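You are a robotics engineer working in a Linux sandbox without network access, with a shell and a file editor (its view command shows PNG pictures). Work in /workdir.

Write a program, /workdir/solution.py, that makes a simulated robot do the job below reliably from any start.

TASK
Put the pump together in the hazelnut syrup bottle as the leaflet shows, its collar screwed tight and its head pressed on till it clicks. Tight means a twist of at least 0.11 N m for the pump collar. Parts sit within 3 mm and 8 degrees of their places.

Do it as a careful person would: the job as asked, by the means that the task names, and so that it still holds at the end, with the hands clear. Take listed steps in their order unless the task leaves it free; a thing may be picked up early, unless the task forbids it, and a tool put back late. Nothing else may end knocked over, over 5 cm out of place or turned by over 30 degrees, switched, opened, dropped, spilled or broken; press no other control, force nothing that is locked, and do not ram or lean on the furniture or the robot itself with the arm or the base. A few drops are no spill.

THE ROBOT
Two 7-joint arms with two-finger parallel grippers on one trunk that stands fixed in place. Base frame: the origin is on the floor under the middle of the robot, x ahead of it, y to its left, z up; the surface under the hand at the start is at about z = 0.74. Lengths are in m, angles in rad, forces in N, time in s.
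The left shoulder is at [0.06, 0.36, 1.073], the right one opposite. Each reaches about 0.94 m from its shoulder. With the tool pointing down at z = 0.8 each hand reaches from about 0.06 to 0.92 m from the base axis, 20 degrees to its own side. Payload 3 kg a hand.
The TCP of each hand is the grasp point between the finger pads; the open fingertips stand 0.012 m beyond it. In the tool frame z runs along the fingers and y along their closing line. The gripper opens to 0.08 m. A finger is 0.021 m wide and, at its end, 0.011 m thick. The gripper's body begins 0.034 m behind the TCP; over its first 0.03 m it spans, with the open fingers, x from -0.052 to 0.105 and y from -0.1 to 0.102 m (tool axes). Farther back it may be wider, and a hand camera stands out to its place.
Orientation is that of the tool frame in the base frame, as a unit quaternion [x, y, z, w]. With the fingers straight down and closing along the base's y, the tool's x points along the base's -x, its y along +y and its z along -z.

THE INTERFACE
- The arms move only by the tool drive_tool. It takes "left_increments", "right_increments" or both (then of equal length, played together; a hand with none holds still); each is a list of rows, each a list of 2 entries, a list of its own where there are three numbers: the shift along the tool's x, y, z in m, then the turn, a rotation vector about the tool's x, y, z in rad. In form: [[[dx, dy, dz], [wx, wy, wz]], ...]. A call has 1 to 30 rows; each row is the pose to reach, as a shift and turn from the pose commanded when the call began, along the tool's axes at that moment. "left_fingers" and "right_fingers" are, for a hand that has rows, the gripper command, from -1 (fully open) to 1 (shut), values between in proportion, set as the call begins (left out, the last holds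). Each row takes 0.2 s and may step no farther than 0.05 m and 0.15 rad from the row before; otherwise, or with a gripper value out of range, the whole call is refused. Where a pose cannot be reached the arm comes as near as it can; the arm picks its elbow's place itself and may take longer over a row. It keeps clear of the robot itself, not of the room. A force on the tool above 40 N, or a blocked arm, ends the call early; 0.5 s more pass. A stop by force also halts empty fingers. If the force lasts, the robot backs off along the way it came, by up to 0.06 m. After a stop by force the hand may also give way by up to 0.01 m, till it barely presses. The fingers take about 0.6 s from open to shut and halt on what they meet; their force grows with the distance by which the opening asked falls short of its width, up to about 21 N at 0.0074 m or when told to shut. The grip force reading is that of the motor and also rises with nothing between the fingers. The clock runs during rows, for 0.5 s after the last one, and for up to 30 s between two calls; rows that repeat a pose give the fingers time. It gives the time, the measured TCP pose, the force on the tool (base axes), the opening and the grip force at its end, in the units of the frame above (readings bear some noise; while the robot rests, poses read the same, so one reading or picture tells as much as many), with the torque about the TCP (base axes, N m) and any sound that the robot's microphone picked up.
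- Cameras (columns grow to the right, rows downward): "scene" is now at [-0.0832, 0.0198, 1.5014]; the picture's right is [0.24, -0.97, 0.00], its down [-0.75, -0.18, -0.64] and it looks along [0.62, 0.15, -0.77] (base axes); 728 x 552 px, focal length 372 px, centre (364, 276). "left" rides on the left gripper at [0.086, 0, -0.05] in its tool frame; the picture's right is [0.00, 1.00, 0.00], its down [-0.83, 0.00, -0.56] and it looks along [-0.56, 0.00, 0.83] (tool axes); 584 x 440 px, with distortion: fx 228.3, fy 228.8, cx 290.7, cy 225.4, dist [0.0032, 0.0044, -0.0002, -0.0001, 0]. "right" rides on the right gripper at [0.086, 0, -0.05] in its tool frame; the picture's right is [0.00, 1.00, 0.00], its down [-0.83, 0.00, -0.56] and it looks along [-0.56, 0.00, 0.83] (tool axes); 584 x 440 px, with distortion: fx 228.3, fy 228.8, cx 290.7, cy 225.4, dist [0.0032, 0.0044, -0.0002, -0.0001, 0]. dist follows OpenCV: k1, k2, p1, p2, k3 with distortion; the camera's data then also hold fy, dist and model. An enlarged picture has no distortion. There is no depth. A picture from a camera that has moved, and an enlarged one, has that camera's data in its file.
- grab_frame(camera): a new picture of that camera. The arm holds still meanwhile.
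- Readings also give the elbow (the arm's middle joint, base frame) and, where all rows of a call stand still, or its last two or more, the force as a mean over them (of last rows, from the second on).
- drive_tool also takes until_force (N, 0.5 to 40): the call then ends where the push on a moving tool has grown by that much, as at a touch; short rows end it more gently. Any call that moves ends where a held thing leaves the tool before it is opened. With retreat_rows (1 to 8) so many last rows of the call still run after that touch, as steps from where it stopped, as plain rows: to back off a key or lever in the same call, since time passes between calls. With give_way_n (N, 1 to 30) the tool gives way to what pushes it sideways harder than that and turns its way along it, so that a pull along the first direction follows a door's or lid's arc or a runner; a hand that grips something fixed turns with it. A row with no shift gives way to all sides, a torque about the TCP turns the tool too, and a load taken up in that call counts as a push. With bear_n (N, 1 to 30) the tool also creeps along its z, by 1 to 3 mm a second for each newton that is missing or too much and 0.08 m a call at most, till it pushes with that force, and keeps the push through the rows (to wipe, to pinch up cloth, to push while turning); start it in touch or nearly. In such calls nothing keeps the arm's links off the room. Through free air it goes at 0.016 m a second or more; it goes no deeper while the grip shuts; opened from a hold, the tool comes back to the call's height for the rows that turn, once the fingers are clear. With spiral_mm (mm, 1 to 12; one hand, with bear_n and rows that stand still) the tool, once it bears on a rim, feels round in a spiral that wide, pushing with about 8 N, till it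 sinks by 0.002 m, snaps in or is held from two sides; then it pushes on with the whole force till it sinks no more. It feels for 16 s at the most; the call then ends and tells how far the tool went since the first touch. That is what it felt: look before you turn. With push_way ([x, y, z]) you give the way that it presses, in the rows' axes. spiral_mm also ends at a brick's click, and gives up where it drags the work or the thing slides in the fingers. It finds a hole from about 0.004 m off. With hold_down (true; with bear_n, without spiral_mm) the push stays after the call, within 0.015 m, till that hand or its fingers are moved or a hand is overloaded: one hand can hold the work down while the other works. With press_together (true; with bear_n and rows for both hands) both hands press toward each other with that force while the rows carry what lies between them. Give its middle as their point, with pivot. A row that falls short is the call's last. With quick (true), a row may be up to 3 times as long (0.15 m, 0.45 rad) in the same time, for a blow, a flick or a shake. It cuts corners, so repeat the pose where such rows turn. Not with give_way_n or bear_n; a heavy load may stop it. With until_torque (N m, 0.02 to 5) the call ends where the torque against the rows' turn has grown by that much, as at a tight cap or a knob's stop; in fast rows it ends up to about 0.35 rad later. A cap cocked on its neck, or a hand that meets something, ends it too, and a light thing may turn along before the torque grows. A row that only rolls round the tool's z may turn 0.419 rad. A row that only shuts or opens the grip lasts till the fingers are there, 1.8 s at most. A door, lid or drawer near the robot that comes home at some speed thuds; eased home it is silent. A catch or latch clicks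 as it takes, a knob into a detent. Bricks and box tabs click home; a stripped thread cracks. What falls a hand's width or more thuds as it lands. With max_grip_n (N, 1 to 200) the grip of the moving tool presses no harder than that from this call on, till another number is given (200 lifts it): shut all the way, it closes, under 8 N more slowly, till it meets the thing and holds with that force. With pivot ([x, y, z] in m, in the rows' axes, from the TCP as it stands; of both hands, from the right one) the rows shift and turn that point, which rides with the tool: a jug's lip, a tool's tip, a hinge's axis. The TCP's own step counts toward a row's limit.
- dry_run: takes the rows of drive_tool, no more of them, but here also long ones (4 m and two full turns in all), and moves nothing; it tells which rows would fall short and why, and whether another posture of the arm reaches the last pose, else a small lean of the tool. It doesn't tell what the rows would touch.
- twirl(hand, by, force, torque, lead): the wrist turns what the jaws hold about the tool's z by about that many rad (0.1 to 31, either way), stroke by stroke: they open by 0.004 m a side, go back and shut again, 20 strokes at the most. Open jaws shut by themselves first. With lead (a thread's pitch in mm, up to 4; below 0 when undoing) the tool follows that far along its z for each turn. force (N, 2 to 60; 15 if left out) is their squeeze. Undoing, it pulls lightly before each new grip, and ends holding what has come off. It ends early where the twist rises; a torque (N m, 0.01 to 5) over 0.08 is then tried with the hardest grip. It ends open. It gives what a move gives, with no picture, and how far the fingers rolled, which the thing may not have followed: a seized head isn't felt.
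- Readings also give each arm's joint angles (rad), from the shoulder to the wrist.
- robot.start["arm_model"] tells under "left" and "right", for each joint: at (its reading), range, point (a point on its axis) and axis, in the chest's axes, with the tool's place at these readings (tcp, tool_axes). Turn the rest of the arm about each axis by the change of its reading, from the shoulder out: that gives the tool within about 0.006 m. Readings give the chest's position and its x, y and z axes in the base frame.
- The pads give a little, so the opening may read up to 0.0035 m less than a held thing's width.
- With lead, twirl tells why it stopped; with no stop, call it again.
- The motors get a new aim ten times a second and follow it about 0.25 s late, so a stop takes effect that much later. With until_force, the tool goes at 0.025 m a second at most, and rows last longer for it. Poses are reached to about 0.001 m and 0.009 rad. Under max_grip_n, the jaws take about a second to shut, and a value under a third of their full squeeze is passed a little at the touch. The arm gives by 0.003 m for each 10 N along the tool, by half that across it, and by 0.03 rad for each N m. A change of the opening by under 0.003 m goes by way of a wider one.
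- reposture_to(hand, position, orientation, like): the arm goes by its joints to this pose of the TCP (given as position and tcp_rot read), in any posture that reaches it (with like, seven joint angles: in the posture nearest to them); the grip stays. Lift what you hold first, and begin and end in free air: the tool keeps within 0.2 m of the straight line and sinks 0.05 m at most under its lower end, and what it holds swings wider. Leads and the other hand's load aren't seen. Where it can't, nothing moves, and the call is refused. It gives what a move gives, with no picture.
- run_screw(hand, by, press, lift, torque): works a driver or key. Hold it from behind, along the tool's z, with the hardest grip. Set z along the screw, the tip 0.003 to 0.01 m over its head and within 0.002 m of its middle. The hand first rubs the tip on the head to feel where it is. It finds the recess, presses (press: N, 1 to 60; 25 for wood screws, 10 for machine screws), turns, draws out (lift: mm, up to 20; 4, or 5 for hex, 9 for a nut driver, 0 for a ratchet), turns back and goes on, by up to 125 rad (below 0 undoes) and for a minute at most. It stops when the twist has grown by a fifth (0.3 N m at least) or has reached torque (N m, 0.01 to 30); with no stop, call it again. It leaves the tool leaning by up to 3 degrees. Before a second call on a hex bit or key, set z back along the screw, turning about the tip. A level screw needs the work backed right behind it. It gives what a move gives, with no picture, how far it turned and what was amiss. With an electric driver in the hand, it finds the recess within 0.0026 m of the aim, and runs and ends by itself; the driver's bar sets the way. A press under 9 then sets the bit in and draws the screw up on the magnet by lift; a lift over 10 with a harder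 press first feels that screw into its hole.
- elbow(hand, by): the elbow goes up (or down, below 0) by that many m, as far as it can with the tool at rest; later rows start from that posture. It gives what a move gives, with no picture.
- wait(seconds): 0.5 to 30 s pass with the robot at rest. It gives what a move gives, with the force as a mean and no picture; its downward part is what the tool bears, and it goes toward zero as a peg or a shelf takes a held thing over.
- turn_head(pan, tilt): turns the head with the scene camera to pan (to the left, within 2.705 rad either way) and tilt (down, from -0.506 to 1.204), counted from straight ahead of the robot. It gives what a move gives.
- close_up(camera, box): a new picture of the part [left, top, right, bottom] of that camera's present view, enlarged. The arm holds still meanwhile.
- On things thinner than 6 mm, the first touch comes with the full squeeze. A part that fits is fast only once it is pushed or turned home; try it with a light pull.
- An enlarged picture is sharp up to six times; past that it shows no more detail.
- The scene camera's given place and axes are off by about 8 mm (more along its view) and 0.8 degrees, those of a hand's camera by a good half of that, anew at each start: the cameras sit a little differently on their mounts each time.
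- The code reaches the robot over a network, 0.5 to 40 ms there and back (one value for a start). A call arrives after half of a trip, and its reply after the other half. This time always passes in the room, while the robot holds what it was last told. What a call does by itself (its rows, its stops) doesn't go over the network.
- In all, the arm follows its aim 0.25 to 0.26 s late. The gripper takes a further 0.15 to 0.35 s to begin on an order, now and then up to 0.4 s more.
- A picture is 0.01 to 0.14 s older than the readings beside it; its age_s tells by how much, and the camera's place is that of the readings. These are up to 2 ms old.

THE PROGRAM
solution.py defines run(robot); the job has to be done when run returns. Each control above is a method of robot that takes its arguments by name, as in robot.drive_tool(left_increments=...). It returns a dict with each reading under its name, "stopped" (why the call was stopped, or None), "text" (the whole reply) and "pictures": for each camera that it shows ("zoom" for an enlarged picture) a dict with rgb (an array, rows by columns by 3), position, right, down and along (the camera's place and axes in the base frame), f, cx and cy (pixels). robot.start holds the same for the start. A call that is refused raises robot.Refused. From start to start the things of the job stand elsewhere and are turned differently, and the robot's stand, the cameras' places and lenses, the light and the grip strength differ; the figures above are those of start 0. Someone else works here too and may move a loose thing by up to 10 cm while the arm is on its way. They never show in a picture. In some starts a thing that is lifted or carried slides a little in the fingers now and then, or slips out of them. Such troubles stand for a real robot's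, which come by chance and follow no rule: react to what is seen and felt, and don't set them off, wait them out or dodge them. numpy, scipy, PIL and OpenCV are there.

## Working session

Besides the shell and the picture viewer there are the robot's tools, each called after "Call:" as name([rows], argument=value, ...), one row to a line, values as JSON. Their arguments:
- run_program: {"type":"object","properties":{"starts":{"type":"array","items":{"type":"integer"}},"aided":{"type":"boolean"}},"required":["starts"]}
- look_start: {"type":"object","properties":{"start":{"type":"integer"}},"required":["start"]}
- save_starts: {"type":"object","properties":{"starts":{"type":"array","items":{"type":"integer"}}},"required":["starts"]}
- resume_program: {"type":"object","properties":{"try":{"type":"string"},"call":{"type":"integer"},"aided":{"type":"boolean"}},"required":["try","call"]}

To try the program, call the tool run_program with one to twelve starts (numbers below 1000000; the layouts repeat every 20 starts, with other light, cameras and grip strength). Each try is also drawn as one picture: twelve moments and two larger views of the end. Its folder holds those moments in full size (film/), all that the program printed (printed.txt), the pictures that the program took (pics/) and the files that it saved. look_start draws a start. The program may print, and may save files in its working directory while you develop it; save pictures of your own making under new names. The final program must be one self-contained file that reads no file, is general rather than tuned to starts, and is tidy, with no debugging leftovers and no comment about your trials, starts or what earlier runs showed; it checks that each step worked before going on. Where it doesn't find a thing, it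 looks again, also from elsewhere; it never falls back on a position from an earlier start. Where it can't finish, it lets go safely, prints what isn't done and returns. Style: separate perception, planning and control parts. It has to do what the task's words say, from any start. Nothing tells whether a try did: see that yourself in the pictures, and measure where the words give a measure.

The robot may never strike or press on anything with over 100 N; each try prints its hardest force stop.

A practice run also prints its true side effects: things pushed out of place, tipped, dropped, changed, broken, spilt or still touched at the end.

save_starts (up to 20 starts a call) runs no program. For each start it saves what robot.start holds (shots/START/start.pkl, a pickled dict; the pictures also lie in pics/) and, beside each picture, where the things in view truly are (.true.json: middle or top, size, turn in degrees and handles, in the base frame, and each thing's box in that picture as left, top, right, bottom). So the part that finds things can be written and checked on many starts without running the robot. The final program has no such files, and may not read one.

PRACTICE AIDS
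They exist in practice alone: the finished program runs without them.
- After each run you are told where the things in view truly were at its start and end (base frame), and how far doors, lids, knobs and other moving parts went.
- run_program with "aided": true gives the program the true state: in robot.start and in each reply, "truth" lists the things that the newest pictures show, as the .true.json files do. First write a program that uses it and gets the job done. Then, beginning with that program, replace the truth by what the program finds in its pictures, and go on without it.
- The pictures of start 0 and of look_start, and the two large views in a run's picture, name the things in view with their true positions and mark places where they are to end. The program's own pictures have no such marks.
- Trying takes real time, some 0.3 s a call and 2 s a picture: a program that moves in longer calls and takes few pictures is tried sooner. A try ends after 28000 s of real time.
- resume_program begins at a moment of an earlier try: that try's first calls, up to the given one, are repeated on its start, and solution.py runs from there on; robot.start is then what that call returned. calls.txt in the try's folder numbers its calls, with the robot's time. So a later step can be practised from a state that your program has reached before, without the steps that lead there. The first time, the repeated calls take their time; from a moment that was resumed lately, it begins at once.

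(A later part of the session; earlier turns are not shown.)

```bash
cd /workdir && cat src/20_view.py src/25_find.py
```

```text
# ======================================================================================
# Perception: pictures, and fitting shapes to their edges
# ======================================================================================

# Straight edges of the finger on the tool's +y side, in mm from the middle of its pad; the pad's come first.
FINGER_EDGES = MM * np.array([
    [[8.89, 9.51, -5.2], [8.89, 9.46, 8]], [[7.3, 8.04, -6.73], [-7.3, 8.04, -6.73]],
    [[-8.83, 1, -6.23], [-8.83, 7.5, -6.23]], [[6.9, 1.5, 10.45], [6.9, 8, 10.45]],
    [[-8.83, 0.07, -5.2], [-8.83, 0.07, -0.7]], [[-8.94, 8.57, -7.73], [-11.56, 22.22, -30.73]],
    [[8.88, 16.44, -7.73], [9.68, 26.1, -23.73]], [[8.83, 14.35, -5.2], [8.83, 14.21, 8]],
    [[8.83, 1, -6.23], [8.83, 7.5, -6.23]]])
FINGERTIP = 0.012


def sample(image, pixels):
    """The image's values at an array of (column, row) places."""
    flat = np.asarray(pixels, np.float32).reshape(-1, 2)
    padded = np.vstack([flat, np.zeros((-len(flat) % 1024, 2), np.float32)]).reshape(-1, 1024, 2)
    values = cv2.remap(image, padded, None, cv2.INTER_LINEAR, borderMode=cv2.BORDER_REPLICATE)
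    return values.reshape(-1, *image.shape[2:])[:len(flat)].reshape(np.shape(pixels)[:-1] + image.shape[2:])


def blur(image, sigma):
    return cv2.GaussianBlur(np.asarray(image, np.float32), (0, 0), max(sigma, 0.3))


def ramp(values, low, high):
    return np.clip((values - low) / (high - low), 0, 1).astype(np.float32)


def stated_pose(picture):
    """The camera's pose as it comes with the picture."""
    axes = np.column_stack([picture[name] for name in ("right", "down", "along")])
    return Pose(np.array(picture["position"]), Rotation.from_matrix(axes).as_matrix())


class View:
    """A picture of a hand's camera, with the tool's pose, the camera's mount on it and the fingers' opening.

    An enlarged picture may name the whole one that it is a part of, to judge its colours by.
    """

    def __init__(self, picture, tool, mount, opening, whole=None):
        self.rgb, self.whole = picture["rgb"], whole
        self.size = np.array(self.rgb.shape[1::-1])
        self.focal = np.array([picture["f"], picture.get("fy", picture["f"])])
        self.centre = np.array([picture["cx"], picture["cy"]]) - 0.4
        self.distortion = picture.get("dist", (0, 0))[:2]
        self.tool, self.camera, self.opening = tool, tool @ mount, opening

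    def _stretch(self, plane):
        squared = np.minimum((plane ** 2).sum(-1, keepdims=True), 4)
        return 1 + self.distortion[0] * squared + self.distortion[1] * squared ** 2

    def project(self, points):
        local = self.camera.local(points)
        plane = local[..., :2] / np.maximum(local[..., 2:], 1e-3)
        return self.centre + self.focal * plane * self._stretch(plane)

    def normals(self, points, tangents):
        """The picture's places of edge points, and the directions across the edges there."""
        pixels = self.project(points)
        return pixels, unit(self.project(points + 1e-4 * tangents) - pixels)[..., ::-1] * [1, -1]

    def at_height(self, pixels, z):
        seen = plane = (np.asarray(pixels, float) - self.centre) / self.focal
        for _ in range(3):
            plane = seen / self._stretch(plane)
        rays = np.concatenate([plane, np.ones_like(plane[..., :1])], -1) @ self.camera.R.T
        return self.camera.p + rays * (z - self.camera.p[2]) / np.minimum(rays[..., 2:], -1e-3)

    def scale(self, point):
        """Pixels for each metre at that point."""
        return self.focal[0] / max(self.camera.local(point)[2], 0.02)

    def contains(self, pixels):
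        return ((pixels > 3) & (pixels < self.size - 4)).all(-1)

    def sees(self, points):
        """Which points lie in the picture and not behind the own fingers or palm."""
        local, eye = self.tool.local(points), self.tool.local(self.camera.p)
        seen = self.contains(self.project(points))
        rays = local - eye
        for x in np.linspace(-0.011, 0.010, 5):
            share = (x - eye[0]) / np.minimum(rays[..., 0], -1e-6)
            beside = np.abs(eye[1] + share * rays[..., 1]) - self.opening / 2
            z = eye[2] + share * rays[..., 2]
            finger = (beside > -0.5 * MM) & (beside < 0.016 - 0.7 * np.minimum(z + 0.005, 0)) & (z < FINGERTIP)
            seen &= (share > 1.02) | ~(finger | (z < -0.03))
        return seen

    @cached_property
    def smooth(self):
        return blur(self.rgb, 0.8)

    @cached_property
    def tones(self):
        return tones(self)

    def grain(self, sigma):
        """For each pixel the way that edges near it run, as cosine and sine of twice their normal's angle."""
        shrink = max(1.0, sigma / 3)
        image = blur(self.rgb, 0.6 * shrink)
        dx, dy = (cv2.Sobel(image, -1, *order) * shrink / 8 for order in ((1, 0), (0, 1)))
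        xx, yy, xy = ((a * b).mean(2) for a, b in ((dx, dx), (dy, dy), (dx, dy)))
        way = np.dstack([xx - yy, 2 * xy]) / (xx + yy + 6)[..., None]
        return blur(way, sigma) * math.sqrt(1 + (sigma / shrink / 1.5) ** 2)

    def edges(self, points, tangents, reach):
        """Looks across each expected edge for a real one; gives its place, the normal and its strength."""
        pixels, normals = self.normals(points, tangents)
        reach = max(2, round(reach))
        offsets = np.arange(-reach - 1, reach + 2)
        line = pixels[:, None] + offsets[:, None] * normals[:, None]
        along = normals[:, None, ::-1] * [1, -1]
        profile = sum(sample(self.smooth, line + shift * along) for shift in (-1.5, 0, 1.5)) / 3
        slope = np.sqrt((((profile[:, 2:] - profile[:, :-2]) / 2) ** 2).mean(-1))
        peak = (slope[:, 1:-1] >= slope[:, :-2]) & (slope[:, 1:-1] > slope[:, 2:])
        merit = peak * np.sqrt(slope[:, 1:-1]) * np.exp(-(offsets[2:-2] / reach) ** 2)
        rows, best = np.arange(len(points)), merit.argmax(1)
        before, top, after = (slope[rows, best + k] for k in range(3))
        bend = np.minimum(before - 2 * top + after, -1e-9)
        offset = offsets[best + 2] + np.clip((before - after) / bend / 2, -1, 1)
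        strength = top * (merit.max(1) > 0) * self.contains(pixels)
        return pixels + offset[:, None] * normals, normals, strength


def finger_edges(opening, count, edges=FINGER_EDGES):
    shares = np.linspace(0, 1, count)[:, None]
    points = (edges[:, :1] + shares * (edges[:, 1:] - edges[:, :1]) + [0, opening / 2, 0]).reshape(-1, 3)
    tangents = np.repeat(unit(edges[:, 1] - edges[:, 0]), count, 0)
    return np.vstack([points, points * [1, -1, 1]]), np.vstack([tangents, tangents * [1, -1, 1]])


def rough_mount(picture, nominal, opening):
    """Shifts the camera's nominal mount till the dark finger pads lie where the picture shows them."""
    view = View(picture, Pose(np.zeros(3)), nominal, opening)
    grey = np.log(blur(view.rgb.mean(2), 1.0) + 10)
    points, tangents = finger_edges(opening, 4, FINGER_EDGES[:5])
    pixels, normals = view.normals(points, tangents)
    pads = view.project(np.outer(np.sign(points[:, 1]), [0, opening / 2 + 0.004, 0]) + 0.002 * UP)
    outward = normals * np.sign(((pixels - pads) * normals).sum(1, keepdims=True))
    shifts = lattice(span(14, 1), span(14, 1), span(21, 1.5) + 3) * MM @ nominal.R.T
    pixels = view.project(points - shifts[:, None])
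    contrast = np.clip(sample(grey, pixels + 2.5 * outward) - sample(grey, pixels - 2.5 * outward), -0.6, 0.6)
    return Pose(nominal.p + shifts[contrast.mean(1).argmax()], nominal.R)


def refine_mount(shots, mount, reaches):
    """Fits the mount to the fingers' edges in (picture, opening) pairs; also gives the share of edges met."""
    views = [View(picture, Pose(np.zeros(3)), mount, opening) for picture, opening in shots]
    openings = sorted({view.opening for view in views})

    def mounted(x):
        return mount @ Pose(x[:3] * MM, turn(x[3:6] * MM))

    def expected(x, view):
        view.camera = mounted(x)
        return finger_edges(view.opening + x[6 + openings.index(view.opening)] * MM, 12)

    def misses(x, found):
        return np.concatenate([((view.project(expected(x, view)[0]) - pixels) * normals).sum(1)[strength > 1.5]
                               for view, (pixels, normals, strength) in zip(views, found)])

    def residuals(x, found, soft):
        miss = misses(x, found) / soft
        return np.r_[np.sign(miss) * soft * np.sqrt(np.log1p(miss ** 2)), x[3:6] / 16, x[6:] * 5]

    x = np.zeros(6 + len(openings))
    for reach in reaches:
        found = [view.edges(*expected(x, view), reach) for view in views]
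        x = least_squares(residuals, x, args=(found, reach / 6)).x
    return mounted(x), float(np.mean(np.abs(misses(x, found)) < 0.6))


class Match(NamedTuple):
    """A fitted pose, the share of the visible outline that meets edges, and the share that is visible."""
    pose: Pose
    support: float
    visible: float


def moved(pose, pivot, change):
    """The pose after a shift and a turn about the pivot, both in the outer frame's axes."""
    rotation = turn(change[3:])
    return Pose(rotation @ (pose.p - pivot) + pivot + change[:3], rotation @ pose.R)


def outline(view, shape, pose, step, screens=()):
    """The shape's edges that the view can see past the screens, which are (shape, pose) pairs."""
    points, tangents = shape.contour(pose.local(view.camera.p), step)
    points, tangents = pose(points), tangents @ pose.R.T
    seen = view.sees(points)
    for other, place in screens:
        seen &= ~other.hides(place.local(points), place.local(view.camera.p))
    return points[seen], tangents[seen], seen.mean()


def scan(view, shape, starts, changes, softness, keep, tone=None, screens=()):
    """Tries each change on each starting pose; gives the best poses of different starts, with their scores."""
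    grain = view.grain(softness * view.scale(starts[0](shape.middle)))
    rotations, ranking = turn(changes[:, 3:]).transpose(0, 2, 1), []
    for start in starts:
        pivot = start(shape.middle)

        def places(points):
            return view.project((points - pivot) @ rotations + pivot + changes[:, None, :3])

        points, tangents, _ = outline(view, shape, start, 2.5 * MM, screens)
        if len(points) < 8:
            continue
        nx, ny = view.normals(points, tangents)[1].T
        score = (sample(grain, places(points)) * np.column_stack([nx * nx - ny * ny, 2 * nx * ny])).sum(2).mean(1)
        if tone is not None:
            score = score + sample(tone, places(start(shape.core))).mean(1)
        ranking.append((float(score.max()), moved(start, pivot, changes[score.argmax()])))
    return sorted(ranking, key=lambda entry: -entry[0])[:keep]


def fit(views, shape, pose, leeway, reaches=(2.0, 1.2, 0.8, 0.5, 0.4), screens=()):
    """Draws the pose onto the edges in the views. The leeway is the spread allowed for shift and turn."""
    pivot, start, change = pose(shape.middle), pose, np.zeros(6)
    for reach in reaches:
        slopes, misses, softs, met, visible = [], [], [], [], []
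        for view in views:
            points, tangents, share = outline(view, shape, pose, 1.0 * MM, screens)
            visible.append(share)
            if not len(points):
                continue
            scale = view.scale(pivot)
            pixels, normals, strength = view.edges(points, tangents, max(reach * MM * scale, 3))
            here = view.project(points)
            across = np.column_stack([((view.project(points + 1e-5 * axis) - here) * normals).sum(1) / 1e-5
                                      for axis in np.eye(3)])
            noise = math.hypot(0.4, 0.08 * MM * scale)
            miss, clear = ((pixels - here) * normals).sum(1) / noise, strength > 1.2
            slopes.append(np.hstack([across, np.cross(points - pose(shape.middle), across)])[clear] / noise)
            misses.append(miss[clear])
            softs.append(np.full(clear.sum(), max(1.0, reach * MM * scale / 4 / noise)))
            met.append(clear & (np.abs(miss) < 2))
        if sum(map(len, misses)) < 8:
            return Match(pose, 0.0, float(max(visible)))
        slope, miss, soft = np.vstack(slopes), np.concatenate(misses), np.concatenate(softs)
        step = np.zeros(6)
        for _ in range(5):
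            weight = 40 * len(views) / len(miss) / (1 + ((miss - slope @ step) / soft) ** 2)
            step = np.linalg.solve((slope.T * weight) @ slope + np.diag(1 / leeway ** 2),
                                   (slope.T * weight) @ miss - change / leeway ** 2)
        change = change + step
        pose = moved(start, pivot, change)
    return Match(pose, float(np.concatenate(met).mean()), float(max(visible)))


def leeway(sideways, upward, tilt, yaw):
    return np.array([sideways * MM, sideways * MM, upward * MM, tilt * DEG, tilt * DEG, yaw * DEG])



# ======================================================================================
# Perception: finding things on the table
# ======================================================================================

CELL = 0.005
CELLS_X, CELLS_Y = np.arange(0.15, 1.05, CELL), np.arange(-0.5, 0.5, CELL)
WORK_AREA = np.array([[0.22, -0.42], [0.88, 0.42]])


def table_colour(view):
    """The logarithm of the table's colour in this picture."""
    if view.whole is not None:
        pixels = lattice(*(np.arange(8, size - 8, 12) for size in view.size))
        there = sample(view.whole.smooth, view.whole.project(view.at_height(pixels, TABLE)))
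        return table_colour(view.whole) + np.median(np.log((sample(view.smooth, pixels) + 4) / (there + 4)), 0)
    spots = lattice(np.arange(0.38, 0.72, 0.01), np.arange(-0.28, 0.38, 0.01), TABLE)
    spots = spots[view.sees(spots)]
    samples = sample(view.smooth, view.project(spots)) if len(spots) > 30 else view.smooth[::8, ::8].reshape(-1, 3)
    samples = np.log(samples + 4)
    colour = np.median(samples, 0)
    for _ in range(4):
        weights = np.exp(-((samples - colour) ** 2).sum(1) / 0.25 ** 2) + 1e-9
        colour = weights @ samples / weights.sum()
    return colour


def tones(view):
    """How much each pixel looks like each kind of thing, judged against the table."""
    colour = (np.log(view.smooth + 4) - table_colour(view)).astype(np.float32)
    bright, warm = colour.mean(2), colour[..., 0] - colour[..., 2]
    patch = 0.003 * view.scale(view.at_height(view.size / 2, TABLE))
    dx, dy = (cv2.Sobel(bright, -1, *order) / 8 for order in ((1, 0), (0, 1)))
    xx, yy, xy = (blur(a * b, patch) for a, b in ((dx, dx), (dy, dy), (dx, dy)))
    crossing = np.sqrt(np.maximum((xx + yy) / 2 - np.hypot((xx - yy) / 2, xy), 0))
    busy = blur(ramp(np.hypot(dx, dy), 0.015, 0.05), patch)
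    return {"pale": ramp(bright, 0.15, 0.35) * ramp(-warm, -0.3, -0.2),
            "amber": ramp(warm, 0.22, 0.38) * ramp(-bright, -0.2, 0),
            "ivory": ramp(warm, 0.07, 0.14) * ramp(-warm, -0.32, -0.24) * ramp(bright, -0.3, -0.1),
            "blue": ramp(-warm, 0.25, 0.55),
            "dark": ramp(-bright, 0.25, 0.55) * ramp(-np.abs(warm), -0.25, -0.12),
            "wiry": busy * ramp(crossing, 0.006, 0.025) * ramp(-blur(bright, patch), -0.35, -0.15)}


def fine_detail(view, size):
    """Which pixels lie on lines about so many pixels wide."""
    grey = np.log(view.rgb.mean(2) + 25)
    return ramp(np.abs(blur(grey, size / 3) - blur(grey, size)), 0.04, 0.08)


def pattern(thing):
    """Points of the thing that should show its tone, and points round it that should not."""
    if thing is LEAFLET:
        inner = lattice([0.01, 0.03, 0.06], np.linspace(-0.2, 0.2, 11), 0)
        inner[:, 2] = inner[:, 0] * math.tan(60 * DEG)
        return inner, np.vstack([lattice(-0.012, np.linspace(-0.2, 0.2, 11), 0),
                                 lattice([0.0, 0.01, 0.02], [-0.22, 0.22], 0)])
    if thing is STAND:
        along = np.linspace(-0.02, 0.176, 9)
        return (lattice(along, [-0.029, 0.029], STAND_HEIGHT),
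                np.vstack([lattice(along, [-0.046, 0.046], STAND_HEIGHT),
                           lattice([-0.037, 0.193], span(0.03, 0.015), STAND_HEIGHT)]))
    if thing is BOTTLE:
        return np.vstack([0.018 * RING[::3] + z * UP for z in (0.01, 0.05, 0.095, 0.115)]), 0.05 * RING
    inner, outer = (0.004, 0.024) if thing is SPRING else (0.007, 0.032)
    return inner * RING[::2] + 0.014 * UP, outer * RING + 0.014 * UP


def sweep(layers, inner, outer, yaws, outer_weight):
    """Scores each table cell for the pattern; layers are (view, tone, mask). Gives the best score and its yaw."""
    planes, border = {}, 50
    for z in np.unique(np.r_[inner[:, 2], outer[:, 2]]):
        points, plane = lattice(CELLS_X, CELLS_Y, TABLE + z), 0
        for view, tone, mask in layers:
            pixels = view.project(points)
            seen = view.sees(points) * sample(mask, pixels)
            plane = plane + np.column_stack([sample(tone, pixels) * seen, seen])
        plane = plane.reshape(len(CELLS_X), len(CELLS_Y), 2).astype(np.float32)
        planes[z] = np.pad(plane, ((border, border), (border, border), (0, 0)))

    def mean(points):
        total = sum(planes[z][i:i + len(CELLS_X), j:j + len(CELLS_Y)]
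                    for (i, j), z in zip(np.rint(points[:, :2] / CELL).astype(int) + border, points[:, 2]))
        return total[..., 0] / np.maximum(total[..., 1], 0.6 * len(points))

    scores = np.array([mean(inner @ about_z(yaw).T) - outer_weight * mean(outer @ about_z(yaw).T) for yaw in yaws])
    return scores.max(0), np.asarray(yaws)[scores.argmax(0)]


def clear_of(view, known):
    """A mask of the pixels that none of the known things, given with their poses, covers."""
    mask = np.ones(view.rgb.shape[:2], np.float32)
    for thing, pose in known.items():
        points = thing.shape.skin
        if thing is STAND:
            continue
        if thing is BARREL:
            points = points[points[:, 2] > 0.08]
        pixels = np.clip(view.project(pose(points)), -5000, 5000).astype(np.int32)
        hull = cv2.convexHull(pixels)
        cv2.fillConvexPoly(mask, hull, 0)
        cv2.polylines(mask, [hull], True, 0, max(1, round(0.008 * view.scale(pose.p))))
    return mask


def seeds(thing, views, known, count):
    """The likeliest places of the thing in the views, best first, as (score, pose on the table)."""
    layers = [(view, view.tones[thing.tone], clear_of(view, known)) for view in views]
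    yaws = {LEAFLET: span(30 * DEG, 2 * DEG), STAND: span(90 * DEG, 3 * DEG) - math.pi / 2}.get(thing, [0.0])
    small = isinstance(thing, Part)
    score, yaw = sweep(layers, *pattern(thing), yaws, 1.5 if small else 1.0)
    places = lattice(CELLS_X, CELLS_Y, TABLE).reshape(*score.shape, 3)
    if thing is LEAFLET:
        score[np.abs(places[..., 1]) > 0.35] = -1
    else:
        score[((places[..., :2] < WORK_AREA[0]) | (places[..., :2] > WORK_AREA[1])).any(-1)] = -1
    found = []
    while len(found) < count and score.max() > 0.02:
        cell = np.unravel_index(score.argmax(), score.shape)
        found.append((float(score[cell]), Pose(places[cell], about_z(yaw[cell]))))
        score[np.linalg.norm(places - places[cell], axis=-1) < 0.028] = -1
    return found


def resting(thing, rotation, place, level):
    """The thing's pose at that rotation with its middle over the place and its lowest point on the level."""
    middle, lowest = rotation @ thing.shape.middle, (thing.shape.skin @ rotation[2]).min()
    return Pose(np.array([place[0] - middle[0], place[1] - middle[1], level - lowest]), rotation)


def stand_gap(stand, points):
    """How far the points lie outside the stand's plate; below zero inside."""
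    low, high = STAND.shape.wire[:, :2].min(0), STAND.shape.wire[:, :2].max(0)
    local = stand.local(points)[..., :2]
    return np.maximum(low - local, local - high).max(-1)


def propped(thing, pose, stand):
    """The lying thing, tipped and raised the way that it comes to rest across the stand's edge or pegs."""
    pivot, across, rests = pose(thing.shape.middle), unit(np.cross(UP, pose.axis)), []
    for angle in span(24 * DEG, DEG):
        tipped = moved(pose, pivot, np.r_[0, 0, 0, angle * across])
        points = tipped(thing.shape.skin)
        x, y, _ = stand.local(points).T
        pegs = [height * (np.hypot(x - place, y) < radius) for place, radius, height in STAND_PEGS]
        lift = (TABLE + np.max([STAND_HEIGHT * (stand_gap(stand, points) < 0), *pegs], 0) - points[:, 2]).max()
        rests.append((lift, Pose(tipped.p + lift * UP, tipped.R)))
    return min(rests, key=lambda rest: rest[0])[1]


def on_ray(view, thing, rotation, point, level):
    """The thing resting on the level, its middle on the line of sight to the point."""
    height = resting(thing, rotation, point, level)(thing.shape.middle)[2]
    return resting(thing, rotation, view.at_height(view.project(point), height), level)


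def supported(view, thing, pose, known):
    """The poses that look like this one in the view and rest on the table, on the stand's plate or across its edge."""
    for level, side in ((TABLE, 1), (TABLE + STAND_HEIGHT, -1)):
        candidate = on_ray(view, thing, pose.R, pose(thing.shape.middle), level)
        gap = stand_gap(known[STAND], candidate(thing.shape.middle)) if STAND in known else 1.0
        if side * gap > -0.003:
            yield candidate
            if STAND in known and is_lying(pose):
                rest = propped(thing, candidate, known[STAND])
                if abs(rest.tilt - candidate.tilt) > 3 * DEG:
                    yield on_ray(view, thing, rest.R, pose(thing.shape.middle), rest(thing.shape.skin)[:, 2].min())


def screens_of(known, thing):
    return [(other.shape, pose) for other, pose in known.items() if other is not thing and other is not LEAFLET]


def is_lying(pose):
    return bool(abs(pose.axis[2]) < 0.7)


def spun(thing, pose):
    """The pose, and for the spring also its other turns about its own axis, which are hard to tell apart."""
    return [pose @ Pose(np.zeros(3), about_z(k * math.tau / 6)) for k in range(6 if thing is SPRING else 1)]


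def track(view, thing, pose, screens, reach, slack=leeway(2, 0.2, 0.5, 5), rises=0):
    """Fits the thing to the view, within the reach of where it is expected to rest and at one of the rises."""
    step = max(0.4 * MM, reach / 8)
    yaws = span(9 * DEG, 3 * DEG) if thing is HEAD or is_lying(pose) else span(4 * DEG, DEG) if thing is STAND else 0
    changes = lattice(span(reach, step), span(reach, step), rises, 0, 0, yaws)
    starts = scan(view, thing.shape, spun(thing, pose), changes, 0.8 * step, 2, screens=screens)
    reaches = (max(1.2, 1.5 * step / MM), 0.8, 0.5, 0.4)
    return max((fit([view], thing.shape, start, slack, reaches, screens) for _, start in starts),
               key=lambda match: match.support, default=Match(pose, 0.0, 0.0))


def credit(view, thing, match):
    """How well the match explains the picture, by its outline and its tone."""
    core = match.pose(thing.shape.core)
    tone = sample(view.tones[thing.tone], view.project(core))[view.sees(core)]
    return match.support * math.sqrt(tone.mean() if len(tone) else 0)


def identify(views, thing, point, known):
    """The best pose of the thing at rest near the point as the first view sees it, and its credit in all views."""
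    view, screens, verdicts = views[0], screens_of(known, thing), [(0.0, None)]
    shifts = lattice(span(0.02, 2 * MM), span(0.02, 2 * MM), 0, 0, 0, 0)
    for tilt in thing.tilts:
        count = 24 if thing is HEAD or tilt % 180 else 1
        rotations = [about_z(k * math.tau / count) @ thing.rest(tilt) for k in range(count)]
        starts = [on_ray(view, thing, rotation, point, TABLE) for rotation in rotations]
        for _, rough in scan(view, thing.shape, starts, shifts, 1.3 * MM, 2, view.tones[thing.tone], screens):
            for start in supported(view, thing, rough, known):
                first = track(view, thing, start, screens, 3 * MM)
                if credit(view, thing, first) < 0.5 * max(verdict[0] for verdict in verdicts):
                    continue
                matches = [first] + [track(other, thing, first.pose, screens, 4 * MM) for other in views[1:]]
                shown = np.array([match.visible for match in matches]) ** 2
                credits = [credit(each, thing, match) for each, match in zip(views, matches)]
                best = matches[np.argmax(credits * shown)]
                verdicts.append((float(shown @ credits / max(shown.sum(), 0.5)), best.pose))
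    return max(verdicts, key=lambda verdict: verdict[0])


def find_hold(view, part, hold):
    """Fits the part in the fingers, near the hold that is expected; the view's frame must be the tool's."""
    changes = lattice(span(9 * MM, MM), 0, span(14 * MM, MM), 0, span(15 * DEG, 3 * DEG), 0)
    if abs(hold.axis[0]) > 0.7:
        changes = changes[:, [2, 1, 0, 3, 4, 5]]
    spins = span(20 * DEG, 5 * DEG) if part is HEAD else [0]
    starts = [start @ Pose(np.zeros(3), about_z(spin)) for start in spun(part, hold) for spin in spins]
    slack = np.array([1.5 * MM, 0.5 * MM, 1.5 * MM, 0.7 * DEG, 3 * DEG, 0.7 * DEG])
    slack[3:] += 8 * DEG * np.abs(hold.axis) * [1, 0, 1]
    starts = [hold] + [start for _, start in scan(view, part.shape, starts, changes, 0.7 * MM, 2)]
    matches = [fit([view], part.shape, start, slack, (1.2, 0.8, 0.5, 0.4)) for start in starts]

    def merit(match):
        spin = abs(turn_of(hold.R.T @ match.pose.R)[2]) * (part is HEAD)
        return match.support - 10 * length(match.pose.p - hold.p) - 0.7 * spin

    return max(matches, key=merit)


def shows_bore(view, barrel):
    """Whether the barrel's mouth is darker than its rim, which tells it from the clear neck of the empty bottle."""
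    rim, bore = (np.log(sample(view.smooth, view.project(barrel(radius * RING + BARREL.shape.height * UP))) + 4)
                 for radius in (9.9 * MM, 3 * MM))
    return np.median(rim) - np.median(bore) > 0.6


def label_heading(view, bottle):
    """The heading of the label's middle, from an upright edge between pale paper and glass; None if none shows."""
    angles = np.arange(360) * DEG
    outward = np.column_stack([np.cos(angles), np.sin(angles), 0 * angles])
    points = bottle.p + LABEL_RADIUS * outward[:, None] + np.linspace(*LABEL_HEIGHTS, 25)[:, None] * UP
    bright = np.log(sample(view.smooth, view.project(points))[..., 1] + 4)
    facing = (unit((view.camera.p - points[:, 0]) * [1, 1, 0]) * outward).sum(1)
    usable = (facing > 0.45) & view.sees(points).all(1)
    steps = sum(np.roll(bright, -k, 0) - np.roll(bright, k, 0) for k in (1, 3, 5)) / 3
    strength, middle = max((contrast.max(), contrast.argmax() * DEG + side * LABEL_HALF_ANGLE) for side in (1, -1)
                           for contrast in [np.percentile(side * steps, 25, axis=1) * usable])
    return wrap(middle) if strength > 0.22 else None
```

```bash
cd /workdir && cat src/27_scene.py src/40_control.py
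```

```text
# ======================================================================================
# Perception: what is known of the things, kept up to date through the hands' cameras
# ======================================================================================

SURE = {BOTTLE: 0.45, BARREL: 0.4, SPRING: 0.38, PLUNGER: 0.7, COLLAR: 0.5, HEAD: 0.5}
SEARCH_ORDER = (LEAFLET, STAND, BOTTLE, BARREL, HEAD, COLLAR, PLUNGER, SPRING)


class Scene:
    """The poses of the things that stand about, and of the parts that are in the bottle."""

    def __init__(self):
        self.poses = {}
        self.fitted = []

    def room(self, wary=True, without=()):
        return Room({thing: pose for thing, pose in self.poses.items() if thing not in without}, wary)

    def distance(self, part, place):
        """How near the part comes to the upright line through the place."""
        return np.linalg.norm((self.poses[part](part.shape.skin) - place)[:, :2], axis=1).min()

    def screens(self, thing, hand=None):
        """What may hide the thing: the other things, and the part in that hand."""
        known = {other: pose for other, pose in self.poses.items() if other is not SPRING or other not in self.fitted}
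        return screens_of(known, thing) + ([(hand.part.shape, hand.tool @ hand.hold)] if hand and hand.part else [])

    def put_bottle(self, pose):
        """Notes the bottle's pose; what is in it goes along."""
        shift = (pose.p - self.poses.get(BOTTLE, pose).p) * [1, 1, 0]
        self.poses[BOTTLE] = Pose(np.r_[pose.p[:2], TABLE])
        for part in self.fitted:
            self.poses[part] = Pose(self.poses[part].p + shift, self.poses[part].R)

    def seat_of(self, part):
        return self.poses[BOTTLE].p + part.seat * UP

    @property
    def tip(self):
        """The thing whose top the next part goes onto or into."""
        return PLUNGER if PLUNGER in self.fitted else BARREL if BARREL in self.fitted else BOTTLE

    @property
    def mouth(self):
        return self.poses[self.tip].on_axis(self.tip.shape.height)

    def survey(self, hands, things):
        """Checks or finds the things from where the hands are; gives those that were not found."""
        wholes, missing = [hand.whole_view() for hand in hands], []
        for thing in (thing for thing in SEARCH_ORDER if thing in things):
            if thing in self.poses and self._still_there(hands, thing):
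                continue
            known = {other: pose for other, pose in self.poses.items()
                     if other is not thing and (thing is not BOTTLE or other not in self.fitted)}
            pose = self._spot(hands, wholes, thing, known)
            if pose is None:
                missing.append(thing)
                if thing is not BOTTLE:
                    self.poses.pop(thing, None)
            elif thing is BOTTLE:
                self.put_bottle(pose)
            else:
                self.poses[thing] = pose
        return missing

    def _still_there(self, hands, thing):
        if thing is LEAFLET:
            return True
        pose = self.poses[thing]
        for hand in hands:
            view = hand.close_view(pose(thing.shape.skin), 0.02)
            match = track(view, thing, pose, self.screens(thing, hand), 4 * MM)
            if match.visible > 0.5 and match.support > (0.45 if thing is SPRING else 0.55):
                return length(match.pose.p - pose.p) < 0.005
        return False

    def _spot(self, hands, wholes, thing, known):
        if thing in (LEAFLET, STAND):
            score, pose = max(seeds(thing, wholes, known, 1), default=(0, None), key=lambda seed: seed[0])
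            if score < 0.55:
                return None
            if thing is LEAFLET:
                return Pose(pose((0.01, 0, 0)), pose.R)
            matches = [track(hand.close_view(pose(thing.shape.skin), 0.02), thing, pose, [], 8 * MM) for hand in hands]
            return max(matches, key=lambda match: match.support * match.visible).pose
        best = (0.0, None)
        for first, view, point in self._leads(hands, wholes, thing, known):
            size = thing.shape.height / 2 + 0.05
            others = [hand.close_view([point], size, whole) for hand, whole in zip(hands, wholes) if hand is not first]
            best = max(best, identify([view] + others, thing, point, known), key=lambda verdict: verdict[0])
            if best[0] > SURE[thing]:
                break
        return best[1] if best[0] > 0.65 * SURE[thing] else None

    @staticmethod
    def _leads(hands, wholes, thing, known):
        """Yields places worth a close look, each with the hand that saw it and that hand's enlarged picture."""
        size = thing.shape.height / 2 + 0.05
        if thing is BOTTLE or thing is BARREL and STAND in known:
            feet = ([pose.p for _, pose in seeds(thing, wholes, known, 2)] if thing is BOTTLE
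                    else [known[STAND].p + STAND_HEIGHT * UP])
            for foot, (hand, whole) in itertools.product(feet, zip(hands, wholes)):
                view = hand.close_view([foot + thing.shape.height / 2 * UP], size, whole)
                yield hand, view, foot + thing.shape.middle
        if thing is BOTTLE:
            return
        leads = [(score, pose.p + 0.014 * UP, hand, whole) for hand, whole in zip(hands, wholes)
                 for score, pose in seeds(thing, [whole], known, 8 if thing is SPRING else 3) if score > 0.25]
        examined = []
        for _, point, hand, whole in sorted(leads, key=lambda lead: -lead[0]):
            if any(other is hand and view.contains(view.project(point + lattice([-0.02, 0.02], [-0.02, 0.02], 0))).all()
                   for other, view in examined):
                continue
            view = hand.close_view([point], size, whole)
            examined.append((hand, view))
            for score, pose in seeds(thing, [view], known, 2 if thing is SPRING else 1):
                if score > (0.5 if thing is SPRING else 0.3):
                    yield hand, view, pose.p + 0.014 * UP

    def check_bottle_roughly(self, hand):
        """Makes sure that the bottle shows nowhere but where it is known to be."""
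        known = {thing: self.poses[thing] for thing in (LEAFLET, BOTTLE)}
        for score, pose in seeds(BOTTLE, [hand.whole_view()], known, 2):
            if score > 0.6 and 0.03 < length(pose.p - self.poses[BOTTLE].p) < 0.12:
                raise Setback("the bottle has been moved")

    def check_stand(self, hand):
        pose = self.poses[STAND]
        match = track(hand.close_view(pose(STAND.shape.skin), 0.01), STAND, pose, self.screens(STAND, hand), 4 * MM)
        if match.visible > 0.4 and match.support > 0.6:
            self.poses[STAND] = match.pose

    def check_part(self, hand, part, reach):
        """Measures a loose part anew from close by."""
        pose = self.poses[part]
        view = hand.close_view(pose(part.shape.skin), reach + 0.008)
        slack = leeway(2, 0.2, 2 if part is BARREL and not is_lying(pose) else 0.5, 10)
        others = [other for other in supported(view, part, pose, self.poses) if abs(other.p[2] - pose.p[2]) > 0.006]
        matches = [track(view, part, start, self.screens(part), reach, slack) for start in [pose] + others]
        match = max(matches, key=lambda match: match.support + 0.03 * (match is matches[0]))
        if match.visible < 0.25:
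            return pose
        if match.support < 0.3:
            raise Setback(f"the {part.name} is not where it was")
        self.poses[part] = match.pose
        return match.pose

    def check_bottle(self, hand, reach=6 * MM):
        pose = self.poses[BOTTLE]
        view = hand.close_view(pose(BOTTLE.shape.skin), reach + 0.005)
        match = track(view, BOTTLE, pose, self.screens(BOTTLE, hand), reach, leeway(2, 0.1, 0.1, 5))
        if match.visible > 0.25:
            if match.support < 0.3:
                raise Setback("the bottle is not where it was")
            self.put_bottle(match.pose)
        return view

    def check_label(self, hand):
        """Measures the heading of the label's middle; None where no edge of it shows."""
        view = self.check_bottle(hand, 3 * MM)
        return label_heading(view, self.poses[BOTTLE])

    def check_mouth(self, hand):
        """Measures the bottle and then the top of what is in it."""
        self.check_bottle(hand)
        if self.tip is BOTTLE:
            return
        view = hand.close_view([self.mouth, self.mouth - (0.05 if COLLAR in self.fitted else 0.02) * UP], 0.018)
        for part in [COLLAR] * (COLLAR in self.fitted) + [self.tip]:
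            slack = leeway(1.5, 0.2, 2 if part is PLUNGER else 0.5, 5)
            match = track(view, part, self.poses[part], self.screens(part, hand), 3 * MM, slack)
            if match.visible > 0.5 and match.support < 0.3:
                raise Setback(f"the {part.name} does not show in the bottle")
            if match.visible > 0.2 and match.support > 0.35:
                self.poses[part] = match.pose

    def check_hold(self, hand):
        """Measures how the hand holds its part; tells whether that shows in the fingers."""
        view = hand.close_view(hand.tool(hand.load), 0.014)
        view.tool, view.camera = Pose(np.zeros(3)), hand.mount
        match = find_hold(view, hand.part, hand.hold)
        if match.support > 0.25:
            hand.hold = match.pose
        return match.support > 0.25

    def check_spring(self, hand):
        """Tells whether coils show in the barrel, which the camera has to look down into."""
        view = hand.close_view([self.mouth], 0.02)
        match = track(view, BARREL, self.poses[BARREL], self.screens(BARREL), 2 * MM)
        disc = lattice(span(6 * MM, 0.3 * MM), span(6 * MM, 0.3 * MM), BARREL.shape.height)
        pixels = view.project(match.pose(disc[np.hypot(disc[:, 0], disc[:, 1]) < 6 * MM]))
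        share = sample(fine_detail(view, 0.5 * MM * view.scale(self.mouth)), pixels).mean()
        print("   coils", share)
        return match.support > 0.3 and share > 0.35

    def check_seat(self, hand, part, rises, spouts=(0,)):
        """Measures a part in the bottle, at one of the rises over its seat; gives its pose, or None."""
        self.check_bottle(hand)
        seat = np.r_[self.poses[COLLAR if part is HEAD else BOTTLE].p[:2], TABLE + part.seat]
        poses = [Pose(seat, about_z(spout)) for spout in spouts]
        points = np.vstack([pose(part.shape.skin) + rise * UP for pose in poses for rise in (rises[0], rises[-1])])
        view, screens = hand.close_view(points[points[:, 2] > TABLE + 0.13], 0.012), self.screens(part)
        changes = lattice(span(4 * MM, MM), span(4 * MM, MM), rises, 0, 0, 0)
        if part is HEAD:
            changes[:, 3:] = np.cross(UP, changes[:, :3]) / SWAY_RADIUS
        matches = [track(view, part, start, screens, 1.6 * MM, leeway(0.7, 2, 3, 10), span(2 * MM, MM))
                   for _, start in scan(view, part.shape, poses, changes, 0.8 * MM, 3, screens=screens)]
        match = max(matches, key=lambda match: match.support, default=Match(poses[0], 0.0, 0.0))
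        return match.pose if match.support > 0.42 and (part is not BARREL or shows_bore(view, match.pose)) else None


# ======================================================================================
# Control: the hands and their cameras
# ======================================================================================

FAST, GENTLE, CREEP = 0.035, 0.012, 0.003
PAD_SLACK = 0.004
CALIBRATION_BOXES = {0.04: ([100, 265, 332, 440], [252, 265, 484, 440]),
                     FULL_OPENING: ([60, 265, 292, 440], [292, 265, 524, 440])}


class Hand:
    """One arm with its gripper and camera. It keeps its stance, and the part that it holds with that part's hold."""

    def __init__(self, robot, side, readings):
        self.robot, self.side, self.readings = robot, side, readings
        self.sign = 1 if side == "left" else -1
        chest = Pose(np.array(readings["chest position"]), np.array(readings["chest axes"]).T)
        self.arm = Arm(readings["arm_model"][side], chest)
        self.stance = Stance(np.zeros(3)).matching(self.tool)
        self.lookout = Stance(np.array([0.35, 0.17 * self.sign, 1.09]))
        self.rest = Stance(np.array([0.36, 0.55 * self.sign, 1.15]))
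        self.ready_joints = self.joints
        self.part = self.hold = None
        self.lens = robot.start["pictures"][side]
        self.mount = self.stated_mount = self.tool.inverse() @ stated_pose(self.lens)

    def read(self, name):
        return np.array(self.readings[f"{self.side}_{name}"], float)

    @property
    def tool(self):
        return Pose(self.read("position"), Rotation.from_quat(self.read("tcp_rot")).as_matrix())

    @property
    def joints(self):
        return self.read("joint angles")

    @property
    def width(self):
        return float(self.read("width"))

    @property
    def foot(self):
        return self.tool(self.hold.p)

    @property
    def load(self):
        return self.hold(self.part.shape.skin) if self.part else np.zeros((0, 3))

    def spare_turn(self, way):
        """How far the wrist of the hand pointing down can still turn counterclockwise (1) or clockwise (-1)."""
        way *= self.sign
        return way * (self.arm.limits[6, int(way > 0)] - self.joints[6]) - 0.3

    def drive(self, rows, opening=None, near=None, **options):
        """Plays rows of shift and turn; tells whether the call ran to its end."""
        options[f"{self.side}_increments"] = [[list(map(float, half)) for half in row] for row in rows]
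        if opening is not None:
            options[f"{self.side}_fingers"] = 1 - 2 * min(opening, FULL_OPENING) / FULL_OPENING
        self.readings.update(self.robot.drive_tool(**options))
        tool = self.tool
        nearest = min(near or [self.stance], key=lambda s: length(s.p - tool.p) + length(s.tool.R - tool.R))
        self.stance = nearest.matching(tool)
        return not self.readings["stopped"]

    def stay(self, rows=1, **options):
        return self.drive(np.zeros((rows, 2, 3)), **options)

    def move(self, *corners, step=FAST, **options):
        """Goes straight from corner to corner; tells whether it was not stopped on the way."""
        way = []
        for corner in corners:
            leg = (way[-1] if way else self.stance).towards(corner, step, 0.12)
            way += way[-1:] * (len(leg) > 1) + leg
        askew = turn_of(self.stance.tool.R.T @ self.tool.R)
        count = int(length(askew) / 0.03) * (length(askew) > 0.03)
        if count:
            self.drive([((0, 0, 0), -askew * (k + 1) / count) for k in range(min(count, 30))])
        for first in range(0, len(way), 22):
            tool, batch = self.tool, way[first:first + 22]
            rows = [(tool.local(stance.p), turn_of(tool.R.T @ stance.tool.R)) for stance in batch]
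            if not self.drive(rows, near=batch, **options):
                return False
        return True

    def go(self, *corners, step=FAST, **options):
        """A move through free air, which has to arrive."""
        if not self.move(*corners, step=step, **options):
            raise Setback(f"the {self.side} hand was stopped: {self.readings['stopped']}")
        if length(self.tool.p - corners[-1].p) > 0.008:
            raise Setback(f"the {self.side} hand fell short")

    def settle(self, goal):
        """Goes to the goal and corrects what is left of the arm's error."""
        for _ in range(4):
            self.go(goal, step=GENTLE)
            if length(self.tool.p - goal.p) < 0.4 * MM:
                break

    def way_to(self, goal, room, opening, start=None, joints=None, load=None):
        """The corners of a free way to the goal and the joints there, or None."""
        start, joints = start or self.stance, self.joints if joints is None else joints
        for extra in (0, 0.08):
            corners = room.route(start, goal, self.load if load is None else load, extra)
            end = self.arm.follow(joints, [start] + corners, room, opening)
            if end is not None:
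                return corners, end
        return None

    def can_reach(self, goal, room, opening, load=None):
        """Whether there is a free way to the goal from the ready posture."""
        return self.way_to(goal, room, opening, self.lookout, self.ready_joints, load) is not None

    def travel(self, goal, room, then=None):
        """Goes over the loose things to the goal, in a posture that also lets it go on to the grasp, if one is given.

        Where there is no direct way, it goes by way of the ready posture.
        """
        for last in (False, True):
            way = self.way_to(goal, room, self.width)
            if way and (then is None or self.arm.follow(way[1], [goal, then.stance], room, then.opening) is not None):
                return self.go(*way[0])
            if not last:
                self.straighten(room)
        raise Setback(f"the {self.side} hand has no way to its goal")

    def straighten(self, room):
        """Rises and takes the ready posture at the lookout."""
        self.move(room.route(self.stance, self.lookout, self.load, 0.13)[0])
        orientation = Rotation.from_matrix(self.lookout.tool.R).as_quat()
        self.readings.update(self.robot.reposture_to(hand=self.side, position=self.lookout.p.tolist(),
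                                                     orientation=orientation.tolist(), like=self.ready_joints.tolist()))
        self.stance = self.lookout.matching(self.tool)

    def set_opening(self, opening):
        """Opens or shuts the fingers and waits till they rest."""
        self.stay(opening=opening)
        for _ in range(3):
            before = self.width
            self.stay()
            if abs(self.width - before) < 0.3 * MM:
                break

    def grip(self, width, slack=PAD_SLACK):
        """Shuts the fingers; tells whether something that wide, or narrower by up to the slack, is between them."""
        self.set_opening(0)
        return -slack < self.width - width < 0.003

    def still_holds(self):
        self.stay(3)
        return self.width > 0.003

    def let_go(self, spare=0.014):
        self.part = self.hold = None
        self.set_opening(self.width + spare)

    def bear(self, push, rows=8):
        """Changes to pushing with that force along the tool, giving way to whatever pushes back sideways."""
        self.stay(rows, bear_n=push, give_way_n=1)

    def roll(self, angle, step, **options):
        """Turns about the tool's own axis, clockwise from above; gives how far it came, and whether all the way."""
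        count = int(np.clip(abs(angle) / step + 1e-6, 1, 30))
        step, start = math.copysign(step, angle), self.stance
        way = [start._replace(yaw=start.yaw - step * k) for k in range(count + 1)]
        arrived = self.drive([((0, 0, 0), (0, 0, step * k)) for k in range(1, count + 1)], near=way, **options)
        return start.yaw - self.stance.yaw, arrived

    def view(self, picture, whole=None):
        tool = stated_pose(picture) @ self.stated_mount.inverse()
        return View(picture, tool, self.mount, self.width + (MM if self.part else 0), whole)

    def whole_view(self):
        return self.view(self.robot.grab_frame(camera=self.side)["pictures"][self.side])

    def close_view(self, points, margin, whole=None):
        """An enlarged picture of the points, with so much room round them."""
        lens = View(self.lens, self.tool, self.mount, self.width)
        pixels = np.clip(lens.project(points), 0, lens.size)
        needed = np.ptp(pixels, axis=0) + 2 * margin * lens.scale(np.mean(points, 0))
        half = lens.size / 2 * np.clip((needed / lens.size).max(), 1 / 6, 0.95)
        centre = np.clip((pixels.min(0) + pixels.max(0)) / 2, half, lens.size - half)
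        box = np.rint(np.r_[centre - half, centre + half]).astype(int).tolist()
        return self.view(self.robot.close_up(camera=self.side, box=box)["pictures"]["zoom"], whole)

    def calibrate(self):
        """Finds the camera's true mount from the own fingers; tells whether that worked."""
        shots = []
        for opening, boxes in CALIBRATION_BOXES.items():
            self.set_opening(opening)
            shots += [(self.robot.close_up(camera=self.side, box=box)["pictures"]["zoom"], opening) for box in boxes]
        whole = self.robot.grab_frame(camera=self.side)["pictures"][self.side]
        mount, _ = refine_mount([(whole, FULL_OPENING)], rough_mount(whole, self.mount, FULL_OPENING), (5, 4))
        mount, share = refine_mount(shots, mount, (6, 4, 4))
        if share > 0.55:
            self.mount = mount
        return share > 0.55
```

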